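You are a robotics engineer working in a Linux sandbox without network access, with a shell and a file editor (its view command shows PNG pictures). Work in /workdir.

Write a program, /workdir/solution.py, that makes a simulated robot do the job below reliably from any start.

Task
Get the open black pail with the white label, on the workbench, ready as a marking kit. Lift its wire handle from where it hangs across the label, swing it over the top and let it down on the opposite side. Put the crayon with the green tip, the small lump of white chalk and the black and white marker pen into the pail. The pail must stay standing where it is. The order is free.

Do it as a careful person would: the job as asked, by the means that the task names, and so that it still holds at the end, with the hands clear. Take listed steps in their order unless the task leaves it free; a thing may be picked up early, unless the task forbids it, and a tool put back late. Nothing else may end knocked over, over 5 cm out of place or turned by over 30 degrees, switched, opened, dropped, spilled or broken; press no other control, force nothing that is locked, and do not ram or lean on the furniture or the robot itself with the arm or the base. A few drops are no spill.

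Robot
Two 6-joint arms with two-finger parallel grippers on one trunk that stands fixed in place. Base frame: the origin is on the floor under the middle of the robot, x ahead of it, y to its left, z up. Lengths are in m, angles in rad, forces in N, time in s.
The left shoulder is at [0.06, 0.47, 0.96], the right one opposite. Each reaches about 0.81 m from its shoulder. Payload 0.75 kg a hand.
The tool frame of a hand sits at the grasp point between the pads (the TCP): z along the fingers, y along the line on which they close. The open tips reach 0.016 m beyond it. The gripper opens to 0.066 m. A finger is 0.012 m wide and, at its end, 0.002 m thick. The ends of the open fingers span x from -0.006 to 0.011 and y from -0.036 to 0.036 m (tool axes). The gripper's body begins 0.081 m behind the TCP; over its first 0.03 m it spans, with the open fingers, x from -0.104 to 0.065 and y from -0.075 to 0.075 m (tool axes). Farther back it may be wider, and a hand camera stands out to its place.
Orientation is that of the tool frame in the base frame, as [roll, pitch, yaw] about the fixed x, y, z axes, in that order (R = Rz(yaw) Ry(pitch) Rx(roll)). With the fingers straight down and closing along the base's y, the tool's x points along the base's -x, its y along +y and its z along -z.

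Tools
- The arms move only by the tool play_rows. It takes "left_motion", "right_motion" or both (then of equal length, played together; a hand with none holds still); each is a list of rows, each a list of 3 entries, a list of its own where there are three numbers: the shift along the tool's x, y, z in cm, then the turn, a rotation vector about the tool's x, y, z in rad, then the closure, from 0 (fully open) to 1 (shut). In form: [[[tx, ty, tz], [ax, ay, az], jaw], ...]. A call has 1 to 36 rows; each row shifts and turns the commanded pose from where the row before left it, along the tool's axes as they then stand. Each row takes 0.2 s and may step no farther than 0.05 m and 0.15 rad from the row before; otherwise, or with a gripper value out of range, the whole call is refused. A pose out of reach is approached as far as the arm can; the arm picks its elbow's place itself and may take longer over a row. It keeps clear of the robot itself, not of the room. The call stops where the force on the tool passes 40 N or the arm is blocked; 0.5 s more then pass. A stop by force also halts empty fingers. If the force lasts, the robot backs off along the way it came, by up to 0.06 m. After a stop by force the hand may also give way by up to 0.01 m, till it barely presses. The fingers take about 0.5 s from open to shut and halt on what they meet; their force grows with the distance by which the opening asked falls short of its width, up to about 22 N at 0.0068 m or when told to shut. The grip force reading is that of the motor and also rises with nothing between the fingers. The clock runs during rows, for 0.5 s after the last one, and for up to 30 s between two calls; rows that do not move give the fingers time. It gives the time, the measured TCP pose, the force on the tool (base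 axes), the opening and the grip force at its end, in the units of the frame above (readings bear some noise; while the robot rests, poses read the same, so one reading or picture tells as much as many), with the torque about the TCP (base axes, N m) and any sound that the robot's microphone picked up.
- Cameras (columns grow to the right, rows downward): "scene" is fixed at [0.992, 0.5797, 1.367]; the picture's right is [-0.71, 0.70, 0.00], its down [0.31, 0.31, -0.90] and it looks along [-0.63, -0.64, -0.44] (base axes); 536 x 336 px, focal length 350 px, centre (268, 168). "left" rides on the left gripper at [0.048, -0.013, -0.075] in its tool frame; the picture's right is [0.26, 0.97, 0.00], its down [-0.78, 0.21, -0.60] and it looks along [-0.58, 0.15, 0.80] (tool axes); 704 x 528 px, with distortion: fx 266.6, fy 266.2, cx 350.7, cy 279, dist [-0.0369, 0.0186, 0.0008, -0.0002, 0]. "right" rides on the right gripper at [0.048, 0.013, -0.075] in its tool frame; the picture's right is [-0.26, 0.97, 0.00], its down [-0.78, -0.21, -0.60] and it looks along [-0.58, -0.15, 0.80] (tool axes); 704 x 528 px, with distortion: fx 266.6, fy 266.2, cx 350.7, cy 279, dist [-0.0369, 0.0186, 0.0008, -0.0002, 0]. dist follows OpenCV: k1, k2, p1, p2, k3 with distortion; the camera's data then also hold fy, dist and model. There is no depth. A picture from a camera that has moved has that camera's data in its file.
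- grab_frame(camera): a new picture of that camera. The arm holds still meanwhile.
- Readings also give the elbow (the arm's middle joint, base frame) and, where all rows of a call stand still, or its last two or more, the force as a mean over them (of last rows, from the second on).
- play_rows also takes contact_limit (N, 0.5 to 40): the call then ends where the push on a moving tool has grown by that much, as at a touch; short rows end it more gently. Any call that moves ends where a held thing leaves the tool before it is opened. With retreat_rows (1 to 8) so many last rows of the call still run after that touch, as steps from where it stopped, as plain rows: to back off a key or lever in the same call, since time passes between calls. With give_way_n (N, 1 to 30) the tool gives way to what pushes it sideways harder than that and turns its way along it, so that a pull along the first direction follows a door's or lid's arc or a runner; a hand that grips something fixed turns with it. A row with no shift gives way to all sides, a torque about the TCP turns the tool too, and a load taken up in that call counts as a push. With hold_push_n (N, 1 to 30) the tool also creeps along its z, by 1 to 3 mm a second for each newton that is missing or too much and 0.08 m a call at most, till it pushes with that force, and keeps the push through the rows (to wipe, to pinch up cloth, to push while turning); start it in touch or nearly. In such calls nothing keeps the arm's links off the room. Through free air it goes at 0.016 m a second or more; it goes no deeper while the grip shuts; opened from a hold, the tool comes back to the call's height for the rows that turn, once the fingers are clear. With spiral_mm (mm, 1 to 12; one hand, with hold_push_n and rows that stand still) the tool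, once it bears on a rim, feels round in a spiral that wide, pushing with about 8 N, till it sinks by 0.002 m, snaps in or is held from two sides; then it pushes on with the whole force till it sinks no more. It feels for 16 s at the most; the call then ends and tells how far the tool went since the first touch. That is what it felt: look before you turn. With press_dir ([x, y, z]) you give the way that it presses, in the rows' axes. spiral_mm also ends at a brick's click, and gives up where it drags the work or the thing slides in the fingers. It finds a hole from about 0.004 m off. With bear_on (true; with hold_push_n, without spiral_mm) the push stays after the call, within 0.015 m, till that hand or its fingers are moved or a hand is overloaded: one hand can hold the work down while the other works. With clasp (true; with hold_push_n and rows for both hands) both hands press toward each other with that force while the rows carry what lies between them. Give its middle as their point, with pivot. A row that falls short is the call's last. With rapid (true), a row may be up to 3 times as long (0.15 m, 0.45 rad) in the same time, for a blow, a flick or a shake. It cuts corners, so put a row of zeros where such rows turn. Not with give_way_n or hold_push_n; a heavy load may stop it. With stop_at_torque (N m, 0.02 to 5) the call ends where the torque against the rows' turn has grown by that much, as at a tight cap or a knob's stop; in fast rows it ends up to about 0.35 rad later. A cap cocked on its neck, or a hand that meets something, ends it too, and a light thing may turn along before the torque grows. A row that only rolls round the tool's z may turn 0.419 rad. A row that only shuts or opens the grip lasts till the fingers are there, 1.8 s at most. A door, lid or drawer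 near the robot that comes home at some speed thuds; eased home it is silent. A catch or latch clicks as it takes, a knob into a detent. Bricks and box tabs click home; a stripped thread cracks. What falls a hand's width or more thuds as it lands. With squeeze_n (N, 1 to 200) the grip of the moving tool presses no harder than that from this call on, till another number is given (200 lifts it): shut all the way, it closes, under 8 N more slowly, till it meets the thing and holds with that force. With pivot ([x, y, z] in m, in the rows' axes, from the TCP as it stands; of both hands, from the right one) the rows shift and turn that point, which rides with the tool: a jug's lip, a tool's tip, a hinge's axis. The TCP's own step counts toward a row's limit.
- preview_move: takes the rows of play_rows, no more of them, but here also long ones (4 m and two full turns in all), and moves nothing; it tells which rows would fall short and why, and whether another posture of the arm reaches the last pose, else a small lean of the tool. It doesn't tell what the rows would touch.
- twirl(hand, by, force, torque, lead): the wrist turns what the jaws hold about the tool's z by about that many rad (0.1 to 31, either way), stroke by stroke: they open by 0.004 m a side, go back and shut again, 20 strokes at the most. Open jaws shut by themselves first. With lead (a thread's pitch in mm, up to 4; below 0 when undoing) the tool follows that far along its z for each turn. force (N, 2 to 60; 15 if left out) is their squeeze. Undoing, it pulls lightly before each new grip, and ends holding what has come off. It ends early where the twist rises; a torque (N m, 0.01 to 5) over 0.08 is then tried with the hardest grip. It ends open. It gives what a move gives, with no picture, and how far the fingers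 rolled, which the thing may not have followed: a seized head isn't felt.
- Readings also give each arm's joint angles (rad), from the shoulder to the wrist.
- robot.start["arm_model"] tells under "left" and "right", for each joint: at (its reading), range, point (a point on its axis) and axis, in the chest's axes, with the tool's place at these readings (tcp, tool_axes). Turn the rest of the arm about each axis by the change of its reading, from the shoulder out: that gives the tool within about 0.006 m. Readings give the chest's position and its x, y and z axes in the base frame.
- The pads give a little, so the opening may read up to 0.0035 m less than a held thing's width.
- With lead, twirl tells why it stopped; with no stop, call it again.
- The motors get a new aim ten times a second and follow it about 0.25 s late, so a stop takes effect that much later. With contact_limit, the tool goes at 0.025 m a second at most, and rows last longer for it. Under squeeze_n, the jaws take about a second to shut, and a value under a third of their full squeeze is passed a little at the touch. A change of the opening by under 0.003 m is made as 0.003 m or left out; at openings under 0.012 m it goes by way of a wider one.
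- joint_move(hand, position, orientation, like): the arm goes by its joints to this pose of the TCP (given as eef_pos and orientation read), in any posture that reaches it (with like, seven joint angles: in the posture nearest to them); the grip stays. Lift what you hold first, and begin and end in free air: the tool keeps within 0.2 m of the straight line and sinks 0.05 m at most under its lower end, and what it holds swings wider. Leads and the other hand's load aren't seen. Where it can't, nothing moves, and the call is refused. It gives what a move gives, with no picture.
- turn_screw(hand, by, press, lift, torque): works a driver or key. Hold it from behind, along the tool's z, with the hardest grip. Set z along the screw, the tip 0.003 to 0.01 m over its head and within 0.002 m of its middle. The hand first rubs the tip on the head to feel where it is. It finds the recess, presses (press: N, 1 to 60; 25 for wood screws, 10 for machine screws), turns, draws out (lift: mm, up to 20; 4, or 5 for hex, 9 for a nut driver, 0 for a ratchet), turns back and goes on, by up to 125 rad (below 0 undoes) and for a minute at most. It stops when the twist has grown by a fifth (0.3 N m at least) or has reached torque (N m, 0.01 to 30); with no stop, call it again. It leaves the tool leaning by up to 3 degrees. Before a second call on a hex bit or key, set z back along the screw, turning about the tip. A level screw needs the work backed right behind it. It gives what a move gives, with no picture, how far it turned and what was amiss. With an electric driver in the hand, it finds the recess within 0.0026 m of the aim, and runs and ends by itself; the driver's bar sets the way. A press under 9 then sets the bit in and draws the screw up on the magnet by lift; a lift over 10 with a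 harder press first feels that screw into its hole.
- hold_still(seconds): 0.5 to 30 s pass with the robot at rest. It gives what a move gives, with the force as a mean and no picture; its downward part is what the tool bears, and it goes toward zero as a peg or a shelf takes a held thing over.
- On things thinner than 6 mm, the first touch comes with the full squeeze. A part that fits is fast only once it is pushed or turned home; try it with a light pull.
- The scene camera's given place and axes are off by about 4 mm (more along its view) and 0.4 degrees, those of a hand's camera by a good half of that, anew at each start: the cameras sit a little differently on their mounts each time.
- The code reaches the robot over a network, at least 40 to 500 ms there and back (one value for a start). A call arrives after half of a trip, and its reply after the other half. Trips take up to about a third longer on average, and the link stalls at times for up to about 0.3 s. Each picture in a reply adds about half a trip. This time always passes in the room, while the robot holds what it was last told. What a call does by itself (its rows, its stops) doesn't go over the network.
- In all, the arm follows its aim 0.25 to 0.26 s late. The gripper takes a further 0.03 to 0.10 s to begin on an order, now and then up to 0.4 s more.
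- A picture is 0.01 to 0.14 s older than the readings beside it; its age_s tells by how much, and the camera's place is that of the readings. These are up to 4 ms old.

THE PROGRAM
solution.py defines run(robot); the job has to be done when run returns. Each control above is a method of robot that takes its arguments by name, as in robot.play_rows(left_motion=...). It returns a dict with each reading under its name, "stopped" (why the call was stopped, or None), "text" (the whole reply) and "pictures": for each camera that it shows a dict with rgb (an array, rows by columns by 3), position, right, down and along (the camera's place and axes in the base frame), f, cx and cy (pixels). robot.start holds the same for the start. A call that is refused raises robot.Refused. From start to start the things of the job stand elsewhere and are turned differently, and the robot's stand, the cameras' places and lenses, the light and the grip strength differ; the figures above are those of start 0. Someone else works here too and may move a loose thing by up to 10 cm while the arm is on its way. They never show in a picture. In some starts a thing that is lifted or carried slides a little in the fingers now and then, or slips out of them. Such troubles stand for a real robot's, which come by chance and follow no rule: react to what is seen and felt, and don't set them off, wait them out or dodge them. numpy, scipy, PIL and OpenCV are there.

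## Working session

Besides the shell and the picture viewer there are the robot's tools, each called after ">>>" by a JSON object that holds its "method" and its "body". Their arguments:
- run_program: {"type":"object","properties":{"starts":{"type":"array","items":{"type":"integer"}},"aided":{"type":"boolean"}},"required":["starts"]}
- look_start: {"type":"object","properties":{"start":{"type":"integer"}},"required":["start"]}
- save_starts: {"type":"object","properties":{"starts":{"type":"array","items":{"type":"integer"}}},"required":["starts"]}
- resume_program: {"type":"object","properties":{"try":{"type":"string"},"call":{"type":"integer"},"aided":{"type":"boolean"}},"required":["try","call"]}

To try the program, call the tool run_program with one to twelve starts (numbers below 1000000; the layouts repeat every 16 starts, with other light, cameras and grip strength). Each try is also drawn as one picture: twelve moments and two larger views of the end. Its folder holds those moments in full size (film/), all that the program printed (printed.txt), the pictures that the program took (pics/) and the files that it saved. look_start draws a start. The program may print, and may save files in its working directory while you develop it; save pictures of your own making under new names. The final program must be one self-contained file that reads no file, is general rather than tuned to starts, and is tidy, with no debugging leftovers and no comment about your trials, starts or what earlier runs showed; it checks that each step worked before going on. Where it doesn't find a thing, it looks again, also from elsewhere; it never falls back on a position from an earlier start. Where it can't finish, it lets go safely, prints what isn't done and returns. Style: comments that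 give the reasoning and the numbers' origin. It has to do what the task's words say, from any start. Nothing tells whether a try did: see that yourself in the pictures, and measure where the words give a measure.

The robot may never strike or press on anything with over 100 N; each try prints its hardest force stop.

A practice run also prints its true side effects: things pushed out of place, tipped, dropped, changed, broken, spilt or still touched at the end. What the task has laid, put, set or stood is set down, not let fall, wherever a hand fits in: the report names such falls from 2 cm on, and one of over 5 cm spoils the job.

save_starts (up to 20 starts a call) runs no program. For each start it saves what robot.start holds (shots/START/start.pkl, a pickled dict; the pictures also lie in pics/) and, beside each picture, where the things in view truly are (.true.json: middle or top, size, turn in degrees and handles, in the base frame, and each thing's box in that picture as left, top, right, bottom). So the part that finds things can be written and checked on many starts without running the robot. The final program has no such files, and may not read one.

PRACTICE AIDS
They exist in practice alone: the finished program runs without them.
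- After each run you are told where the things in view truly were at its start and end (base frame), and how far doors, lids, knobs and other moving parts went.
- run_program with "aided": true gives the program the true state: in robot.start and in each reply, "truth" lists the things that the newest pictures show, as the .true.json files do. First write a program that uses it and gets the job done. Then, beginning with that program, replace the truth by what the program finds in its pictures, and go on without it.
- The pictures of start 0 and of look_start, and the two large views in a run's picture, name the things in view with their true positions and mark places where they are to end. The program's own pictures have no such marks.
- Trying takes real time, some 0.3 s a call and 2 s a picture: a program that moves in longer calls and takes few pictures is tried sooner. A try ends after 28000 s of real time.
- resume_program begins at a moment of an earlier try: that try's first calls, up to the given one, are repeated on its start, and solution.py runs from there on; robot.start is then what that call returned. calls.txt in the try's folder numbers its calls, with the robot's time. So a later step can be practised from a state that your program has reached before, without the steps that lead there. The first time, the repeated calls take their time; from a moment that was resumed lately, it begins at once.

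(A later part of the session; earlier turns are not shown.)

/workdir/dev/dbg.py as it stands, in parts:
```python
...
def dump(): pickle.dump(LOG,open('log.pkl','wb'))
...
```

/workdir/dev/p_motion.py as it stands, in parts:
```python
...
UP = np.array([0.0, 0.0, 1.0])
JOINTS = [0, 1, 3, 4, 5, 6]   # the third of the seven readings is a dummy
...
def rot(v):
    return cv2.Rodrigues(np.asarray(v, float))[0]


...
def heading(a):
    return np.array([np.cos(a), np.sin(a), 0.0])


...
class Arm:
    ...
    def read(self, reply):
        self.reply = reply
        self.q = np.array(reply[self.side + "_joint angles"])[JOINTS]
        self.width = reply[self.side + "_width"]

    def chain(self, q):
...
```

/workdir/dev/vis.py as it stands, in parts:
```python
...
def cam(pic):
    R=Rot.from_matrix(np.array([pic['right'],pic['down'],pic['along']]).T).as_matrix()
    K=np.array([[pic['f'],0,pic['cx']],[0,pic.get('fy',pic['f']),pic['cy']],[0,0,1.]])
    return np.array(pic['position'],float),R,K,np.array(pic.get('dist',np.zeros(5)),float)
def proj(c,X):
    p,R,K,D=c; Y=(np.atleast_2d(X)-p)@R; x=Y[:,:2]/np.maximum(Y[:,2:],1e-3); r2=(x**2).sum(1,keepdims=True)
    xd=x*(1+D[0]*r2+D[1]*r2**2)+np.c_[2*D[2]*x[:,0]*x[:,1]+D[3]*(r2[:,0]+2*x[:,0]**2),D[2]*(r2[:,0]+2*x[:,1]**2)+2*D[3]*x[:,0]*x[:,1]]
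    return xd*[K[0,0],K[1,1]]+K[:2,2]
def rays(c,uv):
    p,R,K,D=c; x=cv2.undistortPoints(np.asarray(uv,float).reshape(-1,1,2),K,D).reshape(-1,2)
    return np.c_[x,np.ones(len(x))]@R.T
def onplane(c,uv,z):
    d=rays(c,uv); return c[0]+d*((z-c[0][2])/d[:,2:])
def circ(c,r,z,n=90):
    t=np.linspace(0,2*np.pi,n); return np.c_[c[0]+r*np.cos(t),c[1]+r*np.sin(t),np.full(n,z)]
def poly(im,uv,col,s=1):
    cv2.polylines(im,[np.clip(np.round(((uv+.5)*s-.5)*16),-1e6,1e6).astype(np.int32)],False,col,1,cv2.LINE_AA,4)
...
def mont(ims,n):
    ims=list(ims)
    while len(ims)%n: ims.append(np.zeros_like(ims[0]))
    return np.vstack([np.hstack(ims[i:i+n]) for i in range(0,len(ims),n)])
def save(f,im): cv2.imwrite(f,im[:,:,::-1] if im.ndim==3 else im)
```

View /workdir/m.png

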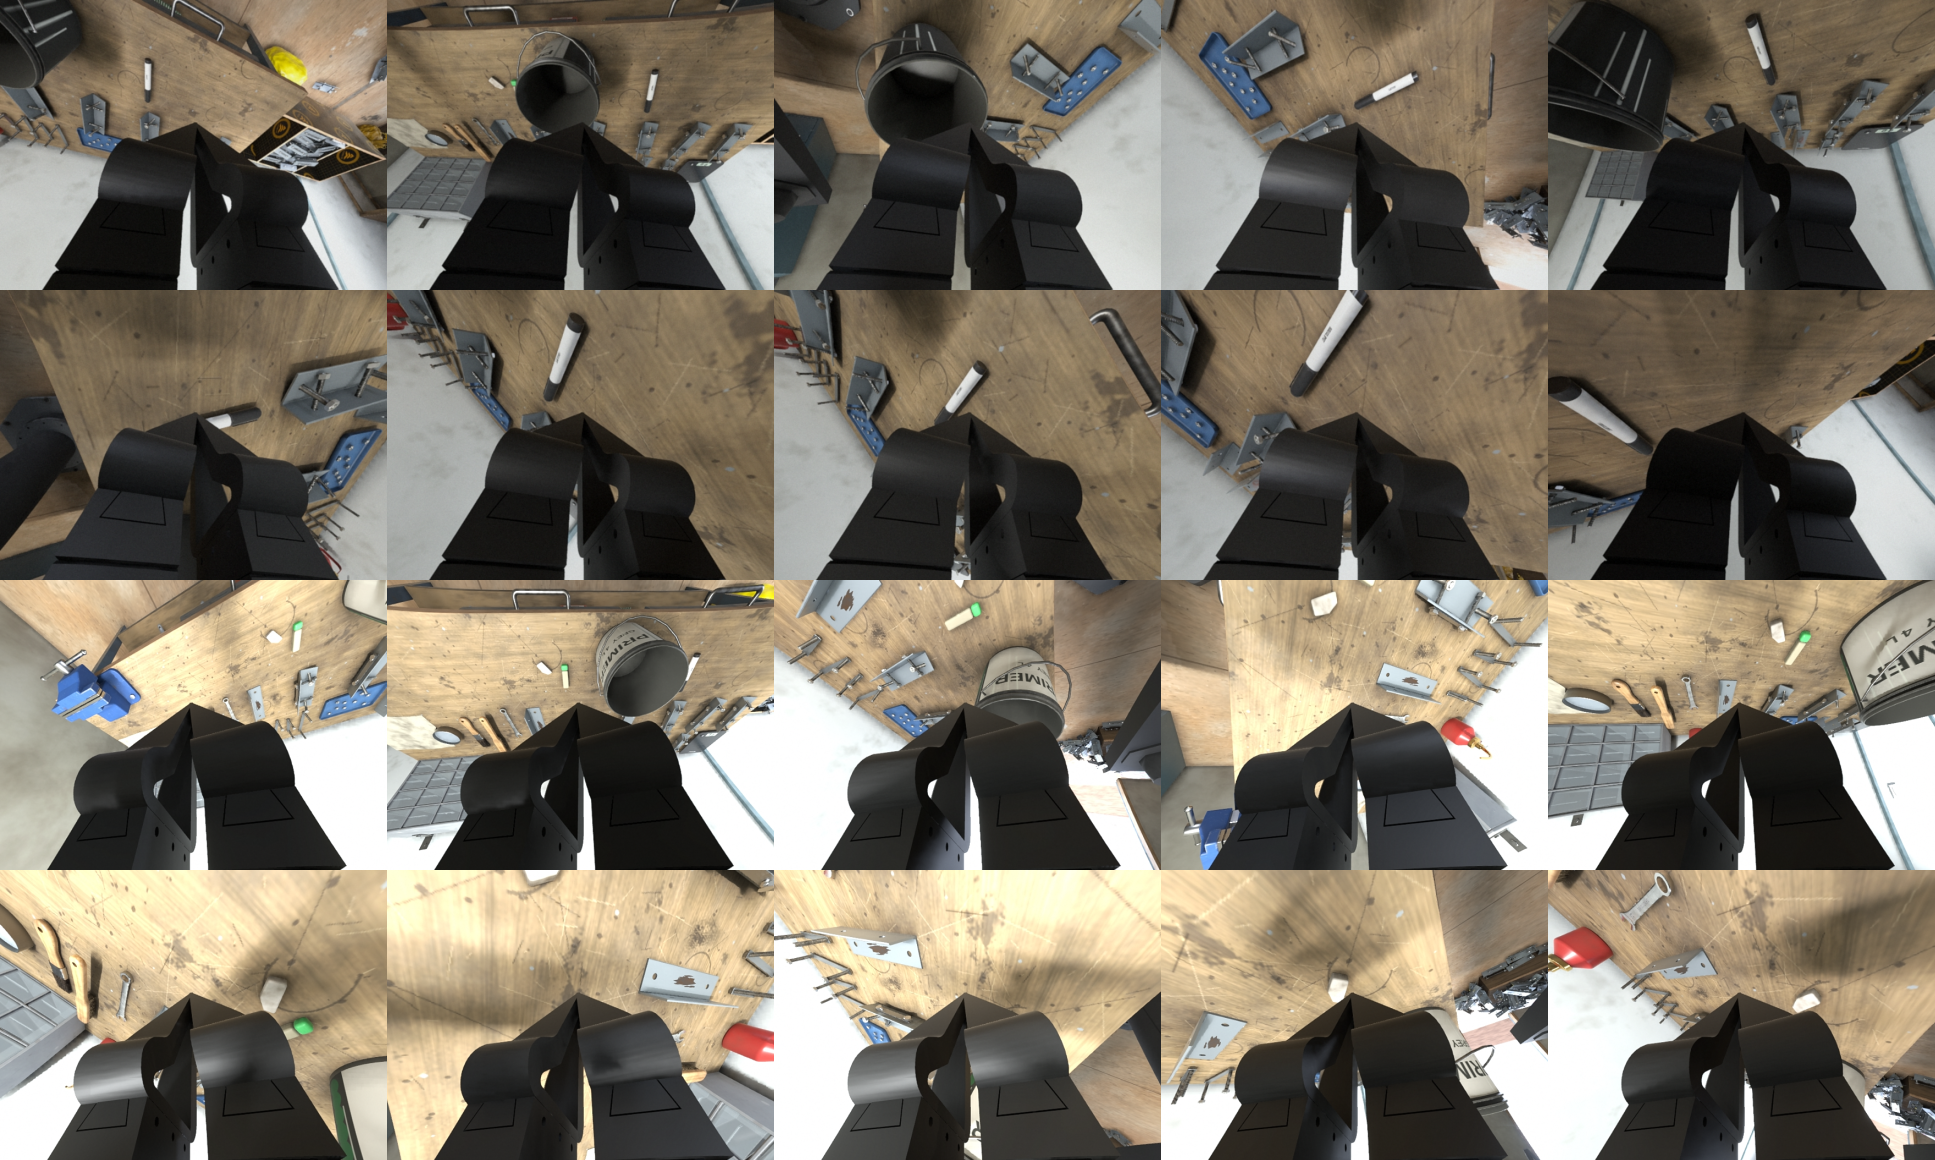

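```bash
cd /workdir
cat > dev/ba2.py <<'E'
import sys,time; sys.path.insert(0,'/workdir/dev')
from vis import *
from p_motion import *
np.set_printoptions(suppress=True,linewidth=220,precision=1)
class Stub:
    def __init__(s,st): s.start=st
X0,X1,Y0,Y1=0.2,0.95,-0.7,0.75
def ortho(c,rgb,res=0.001,z=0.8):
    xs=np.arange(X0,X1,res);ys=np.arange(Y0,Y1,res)
    G=np.stack(np.meshgrid(xs,ys,indexing='ij'),-1).reshape(-1,2); P=np.c_[G,np.full(len(G),z)]
    Y=(P-c[0])@c[1]; uv=proj(c,P); ok=(Y[:,2]>0.02)&(np.hypot(Y[:,0],Y[:,1])<1.7*Y[:,2]); uv[~ok]=-10
    uv=uv.reshape(len(xs),len(ys),2).astype(np.float32)
    return cv2.remap(rgb,uv[...,0],uv[...,1],cv2.INTER_LINEAR),uv
def feats(c,rgb,res=0.001):
    o,uv=ortho(c,rgb,res)
    f=o.astype(np.float32)+1; wood=((f[...,0]>f[...,2]*1.12)&(f.sum(2)>90)).astype(np.uint8)
    wood=cv2.morphologyEx(wood,cv2.MORPH_CLOSE,np.ones((7,7),np.uint8)); wood=cv2.erode(wood,np.ones((9,9),np.uint8))
    g=np.log(f[...,1]+5); g=cv2.GaussianBlur(g,(0,0),1)-cv2.GaussianBlur(g,(0,0),8); g=np.clip(128+g*500,0,255).astype(np.uint8)
    k,d=cv2.SIFT_create(3000,contrastThreshold=0.02).detectAndCompute(g,wood)
    P=np.array([[X0+q.pt[1]*res,Y0+q.pt[0]*res,0.8] for q in k]).reshape(-1,3)
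    return P,proj(c,P),d
def matches(E):
    F=[feats(cam(e['pic']),e['pic']['rgb']) for e in E]; M=[]; bf=cv2.BFMatcher()
    for i in range(len(E)):
        for j in range(i):
            if len(F[i][0])<10 or len(F[j][0])<10: continue
            mask=(np.linalg.norm(F[i][0][:,None]-F[j][0][None],axis=2)<0.09).astype(np.uint8)
            m=[a[0] for a in bf.knnMatch(F[i][2],F[j][2],2,mask) if len(a)==2 and a[0].distance<0.8*a[1].distance]
            if len(m)<12: continue
            a=np.array([q.queryIdx for q in m]);b=np.array([q.trainIdx for q in m])
            H,inl=cv2.findHomography(F[i][0][a,:2],F[j][0][b,:2],cv2.RANSAC,0.0012)
            if H is None or inl.sum()<14: continue
            inl=np.flatnonzero(inl.ravel()); inl=np.random.permutation(inl)[:80]
            M.append((i,j,F[i][1][a[inl]],F[j][1][b[inl]]))
    return M
def load(d):
    import os
    L=pickle.load(open(d+'/log.pkl','rb')); E=[e for e in L if e.get('cam') in('left','right')]
    if not os.path.exists(d+'/M.pkl'): pickle.dump(matches(E),open(d+'/M.pkl','wb'))
    return L[0]['start'],E,pickle.load(open(d+'/M.pkl','rb'))
def solve(start,E,M,sj=0.3,sc=(.0023,.004),extra=None,anch=()):
    A={h:Arm(Stub(start),h) for h in('left','right')}; n=len(E)
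    Q=[np.array(e['r'][e['cam']+'_joint angles'])[JOINTS] for e in E]
    mount=[]
    for e,q in zip(E,Q):
        p,R=A[e['cam']].chain(q)[:2]; c=cam(e['pic']); mount.append((R.T@(c[0]-p),R.T@c[1]))
    N=24+6*n; x=np.zeros(N)
    sig=np.r_[np.tile(np.r_[np.full(6,.05),[sc[0]]*3,[sc[1]]*3],2),np.tile(np.radians(sj)*np.ones(6),n)]
    def state(i):
        e=E[i]; b=0 if e['cam']=='left' else 12
        p,R,P,a=A[e['cam']].chain(Q[i]+x[b:b+6]+x[24+6*i:30+6*i]); c=cam(e['pic'])
        c=(p+R@(mount[i][0]+x[b+6:b+9]),R@rot(x[b+9:b+12])@mount[i][1],c[2],c[3])
        W=np.zeros((N,3));V=np.zeros((N,3))
        for s in(b,24+6*i): W[s:s+6]=a;V[s:s+6]=np.cross(P,a)
        V[b+6:b+9]=R.T; W[b+9:b+12]=R.T; V[b+9:b+12]=np.cross(c[0],R.T)
        return c,W,V,p,R
    def pts(S,uv,z=.8):
        c,W,V=S[:3]; d=rays(c,uv); t=(z-c[0][2])/d[:,2]; X=c[0]+d*t[:,None]
        D=np.cross(W[None],X[:,None])+V; D=D[...,:2]-D[...,2:]*(d[:,:2]/d[:,2:])[:,None]
        return X[:,:2],D.transpose(0,2,1),t/266*np.linalg.norm(d,axis=1)/np.abs(d[:,2])
    for it in range(10):
        S=[state(i) for i in range(n)]; H=np.diag(1/sig**2); g=x/sig**2; rs=[]
        for i,j,a,b in M:
            Xa,Ja,sa=pts(S[i],a);Xb,Jb,sb=pts(S[j],b); s=0.4*np.hypot(np.hypot(sa,sb),.0007); r=(Xa-Xb)/s[:,None]
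            w=1/np.sqrt(1+(r**2).sum(1)/(4 if it>3 else 400)); J=((Ja-Jb)*(w/s)[:,None,None]).reshape(-1,N); H+=J.T@J; g+=J.T@(r*w[:,None]).ravel(); rs.append(np.linalg.norm(r,axis=1))
        x-=np.linalg.solve(H,g)
    return x,[state(i) for i in range(n)],np.median(np.concatenate(rs)),np.sqrt(np.diag(np.linalg.inv(H))),Q
if __name__=='__main__':
  for d in sys.argv[1:]:
    start,E,M=load(d); cnt=np.zeros(len(E),int)
    for i,j,a,b in M: cnt[i]+=len(a);cnt[j]+=len(a)
    for sj in(.01,.5):
        x,S,r,sd,Q=solve(start,E,M,sj)
        print(d,'sj',sj,'res %.2f'%r)
        for b in(0,12): print('  off',np.degrees(x[b:b+6]),'cam',x[b+6:b+9]*1e3,np.degrees(x[b+9:b+12]))
    for i,e in enumerate(E): print(e['cam'][0],'%4d'%cnt[i],np.degrees(x[24+6*i:30+6*i]),'q',np.degrees(Q[i]).round().astype(int))
E
time python3 dev/ba2.py runs/013_start2 runs/014_start17
```

```text
runs/013_start2 sj 0.01 res 0.43
  off [ 1.4  0.4 -0.3 -4.1 -0.5 -2.2] cam [ 2.8 -0.3 -4.1] [ 0.1 -0.1  0.1]
  off [ 0.5 -0.  -0.1 -1.5 -0.1 -0.1] cam [ 1.9  0.1 -2. ] [ 0.2 -0.3 -0.1]
runs/013_start2 sj 0.5 res 0.37
  off [ 2.1  0.9 -0.6 -4.4 -0.7 -1.6] cam [ 1.7  0.1 -2.9] [-0.  -0.2  0. ]
  off [ 1.   0.1 -0.1 -1.8 -0.3  0.6] cam [0.8 0.6 0.5] [ 0.2 -0.1 -0. ]
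l  660 [ 0.6  0.2  0.2 -0.1 -0.2  0.5] q [ 22 -20  90  -6  96  32]
l  504 [-0.3  0.5 -0.1 -0.1 -0.  -0.4] q [ 52  18  44  -6 104  35]
l  158 [-0.3  0.3 -0.1 -0.2  0.1 -0.3] q [ 40  20  59   0  79 -40]
l  696 [-0.1 -0.   0.  -0.  -0.1 -0. ] q [24 11 82  0 67 79]
l  643 [ 0.   0.2  0.1 -0.4 -0.2  0.3] q [ 25 -13 116  -1  41   1]
l  379 [-0.2 -0.1 -0.2  0.   0.5 -0.1] q [ 25  16 104 -17  49 -61]
l  546 [ 0.2 -0.3  0.2  0.2 -0.4 -0. ] q [  4   2 131  64  22 -18]
l  565 [ 0.2 -0.3  0.2  0.3 -0.5 -0.1] q [  3   5 119  48  41   8]
l  545 [ 0.  -0.4  0.1  0.  -0.1  0.2] q [  7  16 102  19  47  37]
l  459 [ 0.   0.  -0.3  0.3  0.8 -0.2] q [ 26  10 120 -46  48  57]
r  803 [ 0.9  0.1  0.4 -0.2 -0.4  0.6] q [ 22 -20  90  -6  96  31]
r 1108 [-0.5  0.2 -0.2  0.2 -0.1 -0.7] q [ 52  17  46  -6 103  35]
r  659 [-0.4  0.1 -0.1  0.3 -0.1 -0.5] q [ 40  20  59   0  80 -39]
r  741 [ 0.1 -0.1  0.2 -0.   0.   0.1] q [25 11 82  0 67 79]
r  779 [ 0.2  0.1  0.2 -0.5 -0.3  0.5] q [ 26 -12 117  -1  41   1]
r  700 [-0.1  0.  -0.3  0.3  0.4 -0.4] q [ 35  24  89 -25  59  -2]
r  707 [ 0.1 -0.3  0.3 -0.2 -0.2  0.4] q [ 16  20 100  21  39  64]
r  730 [-0.   0.  -0.3  0.   0.4  0. ] q [ 26  14 103  -8  35 -76]
r  745 [-0.2 -0.1 -0.1  0.4 -0.  -0.4] q [ 23  18 103  29  46 -60]
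r  741 [ 0.  -0.1 -0.1 -0.4  0.3  0.5] q [ 24  11 111  -8  23 -55]
runs/014_start17 sj 0.01 res 0.49
  off [ 0.6  0.2 -0.2 -3.   0.8  0.1] cam [ 4.5  0.2 -2.6] [-0.2 -0.2 -0. ]
  off [-0.4 -0.4  0.4  2.5 -1.2  4.8] cam [0.4 0.5 0.9] [-0.1  0.1  0. ]
runs/014_start17 sj 0.5 res 0.46
  off [ 0.9 -0.   0.3 -3.2  0.7  0.5] cam [ 4.3 -0.  -1.7] [-0.2 -0.2 -0. ]
  off [ 0.  -0.1  0.3  2.4 -1.3  5.1] cam [-0.1  0.5  0.4] [-0.   0.1  0. ]
l  572 [ 0.3  0.1  0.  -0.2 -0.1  0.2] q [ 22 -20  90  -6  96  31]
l  790 [-0.3  0.   0.2  0.2 -0.2 -0.2] q [ 52  17  47  -6 102  35]
l  133 [-0.3  0.1  0.   0.2 -0.1 -0.2] q [ 41  20  59   0  80 -39]
l  469 [-0.  -0.   0.1 -0.1 -0.1 -0. ] q [24 11 82  0 67 79]
l  569 [-0.1  0.1  0.1 -0.2 -0.3  0.1] q [ 26 -13 116  -1  41   1]
l  417 [-0.  -0.2 -0.  -0.1 -0.2 -0. ] q [-10  -5 140  64  30   1]
l  422 [ 0.2  0.1 -0.1  0.3  0.6 -0.1] q [ 20   5 133 -73  37 164]
l  424 [ 0.  -0.1 -0.1 -0.3  0.1  0.3] q [  -5   -3  130   14   26 -104]
l  479 [-0.  -0.  -0.2  0.1  0.1 -0.1] q [  8   5 112  -9  52 -62]
l  454 [ 0.1 -0.1  0.  -0.1  0.2  0.2] q [ 19  15 111 -41  45  36]
r  457 [ 0.3 -0.   0.2 -0.  -0.1  0.4] q [ 22 -20  90  -6  96  31]
r  398 [-0.1  0.1 -0.   0.  -0.1 -0.1] q [ 52  17  46  -6 103  35]
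r  339 [-0.2 -0.   0.1  0.1 -0.  -0.2] q [ 40  20  59   0  80 -39]
r  393 [-0.  -0.1  0.2  0.1 -0.1 -0. ] q [25 11 82  0 67 79]
r  455 [ 0.1  0.   0.  -0.2 -0.1  0.3] q [ 25 -12 116  -1  42   1]
r  298 [ 0.   0.  -0.2 -0.2  0.1  0.1] q [ 27  26  85  28  51 -85]
r   24 [-0.  -0.   0.   0.1  0.  -0.1] q [ 29  27  89  21  64 -41]
r  257 [ 0.  -0.1 -0.  -0.1 -0.1  0. ] q [30 20 98 11 43 62]
r  154 [ 0.  -0.  -0.   0.1 -0.  -0. ] q [33 16 96  6 65 27]
r  244 [-0.2  0.1 -0.3  0.1  0.4 -0.2] q [ 48  31  72 -19  81  -1]
real	0m34.196s
user	0m42.136s
sys	0m2.507s
```

```bash
cd /workdir; python3 - <<'E'
s=open('dev/ba2.py').read()
s=s.replace("""    def pts(S,uv,z=.8):
        c,W,V=S[:3]; d=rays(c,uv); t=(z-c[0][2])/d[:,2]; X=c[0]+d*t[:,None]
""","""    def pts(S,uv,Y,z=.8):
        c,W,V=S[:3]; d=rays(c,uv); t=(z-c[0][2])/d[:,2]; X0=c[0]+d*t[:,None]; X=Y; d=(X-c[0])/t[:,None]
""").replace("return X[:,:2],D.tr","return X0[:,:2],D.tr").replace("Xa,Ja,sa=pts(S[i],a);Xb,Jb,sb=pts(S[j],b);","Y=(onplane(S[i][0],a,.8)+onplane(S[j][0],b,.8))/2;Xa,Ja,sa=pts(S[i],a,Y);Xb,Jb,sb=pts(S[j],b,Y);")
s=s.replace("    for i,e in enumerate(E): print(","    if len(sys.argv)<4:\n      for i,e in enumerate(E): print(")
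open('dev/ba2.py','w').write(s)
E
time python3 dev/ba2.py runs/013_start2 runs/014_start17;  python3 dev/ba2.py runs/014_start2[25] runs/014_start31
```

```text
runs/013_start2 sj 0.01 res 0.43
  off [ 1.4  0.4 -0.3 -4.1 -0.5 -2.3] cam [ 2.8 -0.3 -4.1] [ 0.1 -0.2  0.1]
  off [ 0.5 -0.  -0.1 -1.5 -0.1 -0.1] cam [ 2.   0.1 -2.1] [ 0.2 -0.3 -0.1]
runs/013_start2 sj 0.5 res 0.36
  off [ 1.8  0.6 -0.5 -4.4 -0.5 -2. ] cam [ 1.4 -0.2 -4.7] [ 0.  -0.2  0. ]
  off [ 0.6 -0.   0.  -1.7 -0.2  0.3] cam [ 1.2  0.7 -2.1] [ 0.1 -0.2 -0. ]
l  660 [ 0.4 -0.  -0.1 -0.1  0.2  0.2] q [ 22 -20  90  -6  96  32]
l  504 [ 0.2  0.4 -0.3 -0.2  0.2 -0.1] q [ 52  18  44  -6 104  35]
l  158 [-0.1  0.3 -0.2 -0.2  0.1 -0.1] q [ 40  20  59   0  79 -40]
l  696 [ 0.1  0.  -0.1  0.  -0.   0. ] q [24 11 82  0 67 79]
l  643 [-0.1 -0.   0.2 -0.1 -0.1  0. ] q [ 25 -13 116  -1  41   1]
l  379 [-0.4 -0.  -0.1 -0.   0.1 -0.2] q [ 25  16 104 -17  49 -61]
l  546 [ 0.  -0.2  0.1  0.2 -0.3 -0.1] q [  4   2 131  64  22 -18]
l  565 [ 0.1 -0.2  0.2  0.2 -0.4  0. ] q [  3   5 119  48  41   8]
l  545 [-0.  -0.2  0.1  0.1 -0.1  0.1] q [  7  16 102  19  47  37]
l  459 [-0.3 -0.1  0.1  0.   0.2 -0. ] q [ 26  10 120 -46  48  57]
r  803 [ 0.5 -0.2  0.3 -0.1 -0.   0.3] q [ 22 -20  90  -6  96  31]
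r 1108 [-0.1  0.2 -0.4  0.1  0.2 -0.3] q [ 52  17  46  -6 103  35]
r  659 [-0.2  0.1 -0.2  0.1  0.  -0.2] q [ 40  20  59   0  80 -39]
r  741 [ 0.1 -0.1  0.1 -0.   0.   0.1] q [25 11 82  0 67 79]
r  779 [ 0.  -0.1  0.2 -0.3 -0.2  0.3] q [ 26 -12 117  -1  41   1]
r  700 [-0.2 -0.   0.   0.1  0.  -0.2] q [ 35  24  89 -25  59  -2]
r  707 [ 0.1 -0.1  0.2 -0.1 -0.2  0.2] q [ 16  20 100  21  39  64]
r  730 [-0.1  0.1 -0.2  0.   0.1 -0. ] q [ 26  14 103  -8  35 -76]
r  745 [-0.1 -0.   0.1  0.3 -0.2 -0.3] q [ 23  18 103  29  46 -60]
r  741 [-0.1  0.1 -0.2 -0.2  0.1  0.2] q [ 24  11 111  -8  23 -55]
runs/014_start17 sj 0.01 res 0.49
  off [ 0.6  0.2 -0.2 -3.   0.8  0.1] cam [ 4.5  0.2 -2.6] [-0.2 -0.2 -0. ]
  off [-0.4 -0.4  0.4  2.5 -1.2  4.8] cam [0.4 0.5 0.9] [-0.1  0.1  0. ]
runs/014_start17 sj 0.5 res 0.45
  off [ 0.6  0.   0.1 -3.1  0.8  0.2] cam [ 4.4 -0.2 -2.8] [-0.1 -0.2 -0. ]
  off [-0.2 -0.2  0.3  2.4 -1.2  5. ] cam [-0.   0.3 -0.5] [-0.1  0.1  0. ]
l  572 [ 0.3 -0.1 -0.  -0.1  0.1  0.1] q [ 22 -20  90  -6  96  31]
l  790 [ 0.   0.1 -0.1  0.1  0.1 -0. ] q [ 52  17  47  -6 102  35]
l  133 [-0.1  0.1 -0.1  0.2 -0.  -0.2] q [ 41  20  59   0  80 -39]
l  469 [ 0.1 -0.   0.1 -0.  -0.   0. ] q [24 11 82  0 67 79]
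l  569 [-0.   0.   0.1 -0.  -0.2  0. ] q [ 26 -13 116  -1  41   1]
l  417 [-0.  -0.1  0.  -0.2 -0.1  0. ] q [-10  -5 140  64  30   1]
l  422 [ 0.   0.1 -0.   0.1  0.2 -0. ] q [ 20   5 133 -73  37 164]
l  424 [-0.1 -0.  -0.2 -0.1  0.   0.1] q [  -5   -3  130   14   26 -104]
l  479 [-0.1  0.  -0.1  0.1 -0.  -0.2] q [  8   5 112  -9  52 -62]
l  454 [-0.  -0.1  0.1 -0.2 -0.   0.1] q [ 19  15 111 -41  45  36]
r  457 [ 0.1 -0.1  0.   0.   0.1  0.2] q [ 22 -20  90  -6  96  31]
r  398 [ 0.1  0.1 -0.2 -0.1  0.   0.1] q [ 52  17  46  -6 103  35]
r  339 [-0.1 -0.   0.1  0.1 -0.  -0.1] q [ 40  20  59   0  80 -39]
r  393 [-0.1 -0.   0.   0.1 -0.1 -0.1] q [25 11 82  0 67 79]
r  455 [-0.  -0.   0.  -0.  -0.   0.1] q [ 25 -12 116  -1  42   1]
r  298 [ 0.   0.1 -0.2 -0.2  0.1  0.2] q [ 27  26  85  28  51 -85]
r   24 [ 0.  -0.   0.1  0.1  0.  -0.1] q [ 29  27  89  21  64 -41]
r  257 [ 0.   0.  -0.  -0.  -0.1  0. ] q [30 20 98 11 43 62]
r  154 [ 0.1 -0.1  0.2  0.1 -0.1 -0. ] q [33 16 96  6 65 27]
r  244 [-0.1  0.  -0.   0.   0.2 -0.1] q [ 48  31  72 -19  81  -1]
runs/014_start22 sj 0.01 res 0.48
  off [-0.9  0.  -0.2  2.8 -0.5 -0.6] cam [ 2.3  0.8 -2.9] [-0.  0.  0.]
  off [-0.7 -0.5  0.7  1.8 -1.2  1.7] cam [ 1.5  2.4 -7.3] [-0.  -0.2 -0. ]
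runs/014_start22 sj 0.5 res 0.43
  off [-0.8  0.1 -0.4  2.9 -0.3 -0.6] cam [ 2.3  0.7 -1.4] [-0.1  0.  -0. ]
  off [-1.1 -0.8  0.6  1.8 -0.9  1.4] cam [ 1.4  2.2 -3.9] [-0.  -0.1 -0. ]
runs/014_start25 sj 0.01 res 0.47
  off [-0.6  0.1 -0.1  0.5 -0.8 -1.6] cam [-3.6  2.5  0.1] [-0.2  0.1  0. ]
  off [ 1.   0.2 -0.5 -2.3 -2.8  1.6] cam [1.5 0.3 1.3] [ 0.3 -0.  -0.1]
runs/014_start25 sj 0.5 res 0.42
  off [-0.5  0.1 -0.2  0.4 -0.8 -1.6] cam [-3.5  1.6 -0.5] [-0.1  0.1  0. ]
  off [ 1.   0.1 -0.3 -2.4 -2.9  1.5] cam [1.5 0.9 1. ] [ 0.2 -0.   0. ]
runs/014_start31 sj 0.01 res 0.49
  off [-0.2 -0.2 -0.   1.9 -0.4  2.5] cam [-0.8 -0.1  1.9] [ 0.2 -0.3 -0. ]
  off [-0.5 -0.3  0.   0.2  1.  -0.3] cam [ 3.7  2.  -2.5] [-0.3 -0.3  0. ]
runs/014_start31 sj 0.5 res 0.46
  off [-0.4 -0.1  0.   2.  -0.7  2.3] cam [0.4 0.1 0.5] [ 0.1 -0.2 -0. ]
  off [-0.6 -0.3 -0.1  0.6  1.2 -0.6] cam [ 3.5  1.8 -1.1] [-0.2 -0.2 -0. ]
real	0m2.797s
user	0m5.385s
sys	0m0.076s
```

```bash
cd /workdir; cat > dev/o1.py <<'E'
import sys; sys.path.insert(0,'/workdir/dev')
from ba2 import *
ims=[]
for d in sys.argv[1:]:
    start,E,M=load(d); x,S,r,sd,Q=solve(start,E,M,.12)
    for i in(10,11,14):
        o,_=ortho(S[i][0],E[i]['pic']['rgb'],z=.812)
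        for t in E[i]['truth']:
            if 'size' in t and t['size'][2]<.03: b=box(t); b=b.mean(0)*0+np.array(t['centre'])+(b-t['centre'])*1.0; poly(o,np.c_[(b[:,1]-Y0)*1000,(b[:,0]-X0)*1000],(255,0,0))
        ims.append(o[50:560,200:840])
save('m.png',mont(ims,3))
E
python3 dev/o1.py runs/013_start2 runs/014_start17 runs/014_start22; python3 - <<'E'
import pickle
for i in range(16):
    T=pickle.load(open(f'/workdir/shots/{i}/start.pkl','rb'))
    import json
    T=json.load(open(f'/workdir/shots/{i}/pics/000_scene.true.json'))['things']
    print(i,[(t['name'][:8],t['size']) for t in T if 'size' in t and 'nut' not in t['name']])
E
```

```text
0 [('marking ', [0.076, 0.019, 0.016]), ('primer p', [0.17, 0.166, 0.178]), ('lump of ', [0.046, 0.025, 0.014]), ('marker p', [0.135, 0.02, 0.018])]
1 [('marking ', [0.076, 0.019, 0.016]), ('primer p', [0.17, 0.166, 0.178]), ('lump of ', [0.046, 0.025, 0.014]), ('marker p', [0.135, 0.02, 0.018])]
2 [('marking ', [0.076, 0.019, 0.016]), ('primer p', [0.17, 0.166, 0.178]), ('lump of ', [0.046, 0.025, 0.014]), ('marker p', [0.135, 0.02, 0.018])]
3 [('marking ', [0.076, 0.019, 0.016]), ('primer p', [0.17, 0.166, 0.178]), ('lump of ', [0.046, 0.025, 0.014]), ('marker p', [0.135, 0.02, 0.018])]
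4 [('marking ', [0.076, 0.019, 0.016]), ('primer p', [0.17, 0.166, 0.178]), ('lump of ', [0.046, 0.025, 0.014]), ('marker p', [0.135, 0.02, 0.018])]
5 [('marking ', [0.076, 0.019, 0.016]), ('primer p', [0.17, 0.166, 0.178]), ('lump of ', [0.046, 0.025, 0.014]), ('marker p', [0.135, 0.02, 0.018])]
6 [('marking ', [0.076, 0.019, 0.016]), ('primer p', [0.17, 0.166, 0.178]), ('lump of ', [0.046, 0.025, 0.014]), ('marker p', [0.135, 0.02, 0.018])]
7 [('marking ', [0.076, 0.019, 0.016]), ('primer p', [0.17, 0.166, 0.178]), ('lump of ', [0.046, 0.025, 0.014]), ('marker p', [0.135, 0.02, 0.018])]
8 [('marking ', [0.076, 0.019, 0.016]), ('primer p', [0.17, 0.166, 0.178]), ('lump of ', [0.046, 0.025, 0.014]), ('marker p', [0.135, 0.02, 0.018])]
9 [('marking ', [0.076, 0.019, 0.016]), ('primer p', [0.17, 0.166, 0.178]), ('lump of ', [0.046, 0.025, 0.014]), ('marker p', [0.135, 0.02, 0.018])]
10 [('marking ', [0.076, 0.019, 0.016]), ('primer p', [0.17, 0.166, 0.178]), ('lump of ', [0.046, 0.025, 0.014]), ('marker p', [0.135, 0.02, 0.018])]
11 [('marking ', [0.076, 0.019, 0.016]), ('primer p', [0.17, 0.166, 0.178]), ('lump of ', [0.046, 0.025, 0.014]), ('marker p', [0.135, 0.02, 0.018])]
12 [('marking ', [0.076, 0.019, 0.016]), ('primer p', [0.17, 0.166, 0.178]), ('lump of ', [0.046, 0.025, 0.014]), ('marker p', [0.135, 0.02, 0.018])]
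13 [('marking ', [0.076, 0.019, 0.016]), ('primer p', [0.17, 0.166, 0.178]), ('lump of ', [0.046, 0.025, 0.014]), ('marker p', [0.135, 0.02, 0.018])]
14 [('marking ', [0.076, 0.019, 0.016]), ('primer p', [0.17, 0.166, 0.178]), ('lump of ', [0.046, 0.025, 0.014]), ('marker p', [0.135, 0.02, 0.018])]
15 [('marking ', [0.076, 0.019, 0.016]), ('primer p', [0.17, 0.166, 0.178]), ('lump of ', [0.046, 0.025, 0.014]), ('marker p', [0.135, 0.02, 0.018])]
```

View /workdir/m.png

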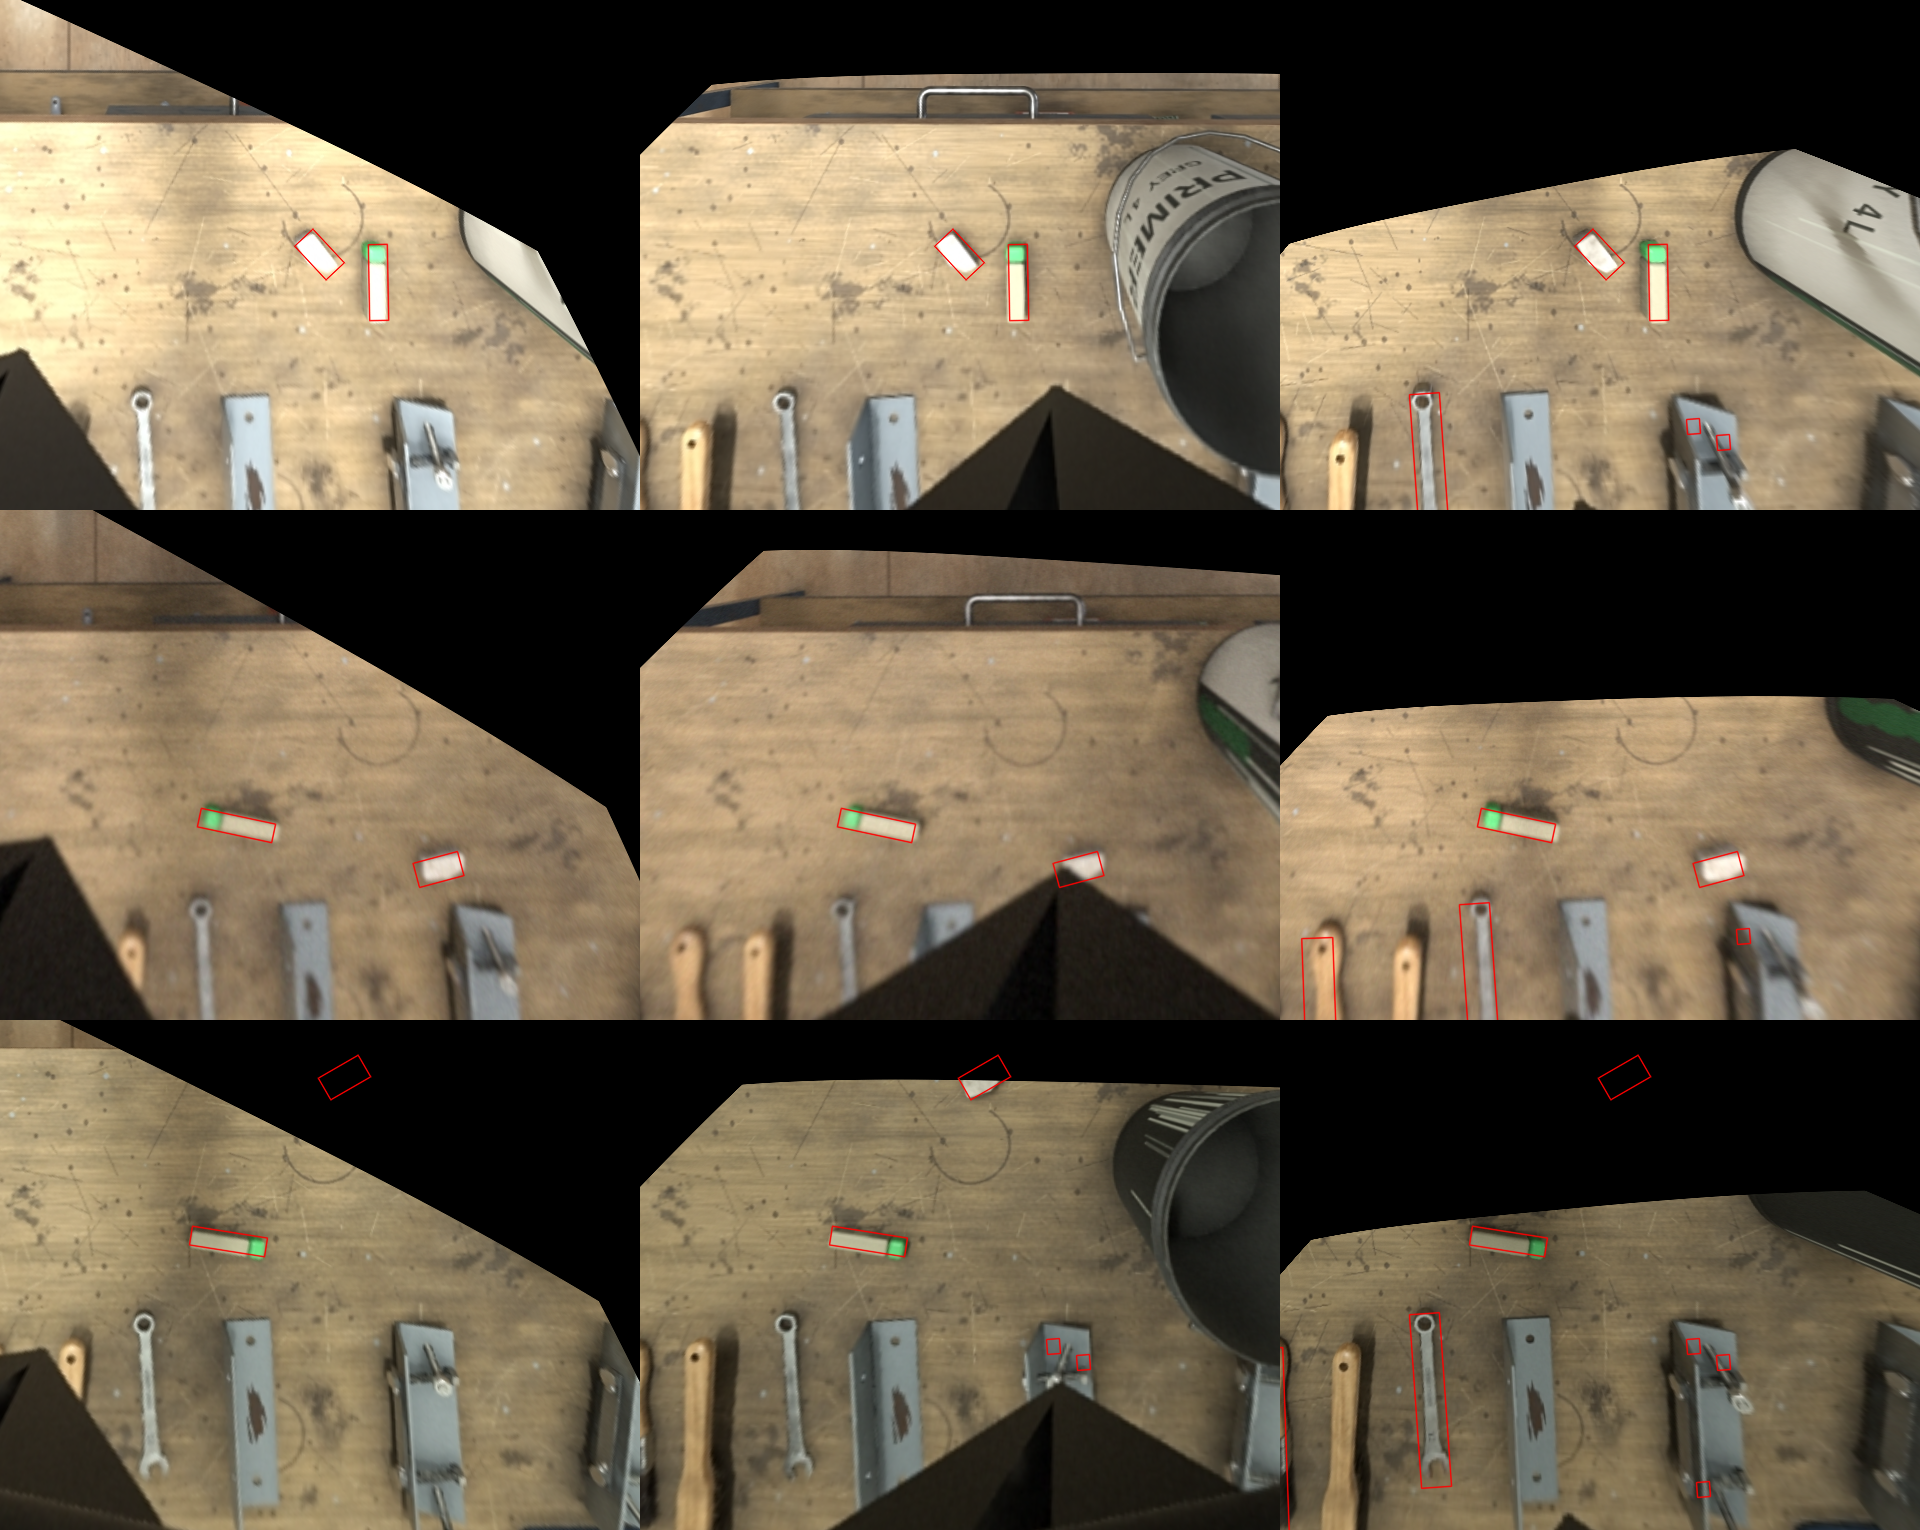

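```bash
cd /workdir
cat > dev/o2.py <<'E'
import sys; sys.path.insert(0,'/workdir/dev')
from ba2 import *
ims=[]
def bail(c,az,el,H=.12,W=.093,z=.949):
    t=np.linspace(-np.pi/2,np.pi/2,13); d=heading(az); a=heading(az+np.pi/2)
    return np.r_[c[:2],z]+np.outer(H*np.cos(t),d*np.cos(el)+UP*np.sin(el))+np.outer(W*np.sin(t),a)
for d,ids in [('013_start2',(2,12,11)),('014_start25',(1,2,12)),('014_start22',(1,2,12))]:
    start,E,M=load('runs/'+d); x,S,r,sd,Q=solve(start,E,M,.12); T={t['name']:t for t in start['truth']}
    h=T['wire handle of the pail']; c=np.array(h['pivot']); az=np.arctan2(h['axis'][0],-h['axis'][1])
    for i in ids:
        C=S[i][0]; s=2.2; im=cv2.resize((255*(E[i]['pic']['rgb']/255.)**.7).astype(np.uint8),None,fx=s,fy=s,interpolation=cv2.INTER_CUBIC)
        for p in proj(C,bail(c,az,np.radians(-25.6))): cv2.circle(im,tuple(np.round((p+.5)*s-.5).astype(int).tolist()),2,(255,0,0),-1)
        for p in proj(C,circ(c,.083,.978,25)): cv2.circle(im,tuple(np.round((p+.5)*s-.5).astype(int).tolist()),2,(0,255,0),-1)
        for p in proj(C,circ(c,.074,.8,25)): cv2.circle(im,tuple(np.round((p+.5)*s-.5).astype(int).tolist()),2,(0,255,255),-1)
        m=proj(C,np.r_[c[:2],.93])[0]*s; ims.append(cv2.getRectSubPix(im,(640,520),(float(m[0]),float(max(m[1],260)))))
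save('m.png',mont(ims,3))
E
python3 dev/o2.py
```

```text
(no output)
```

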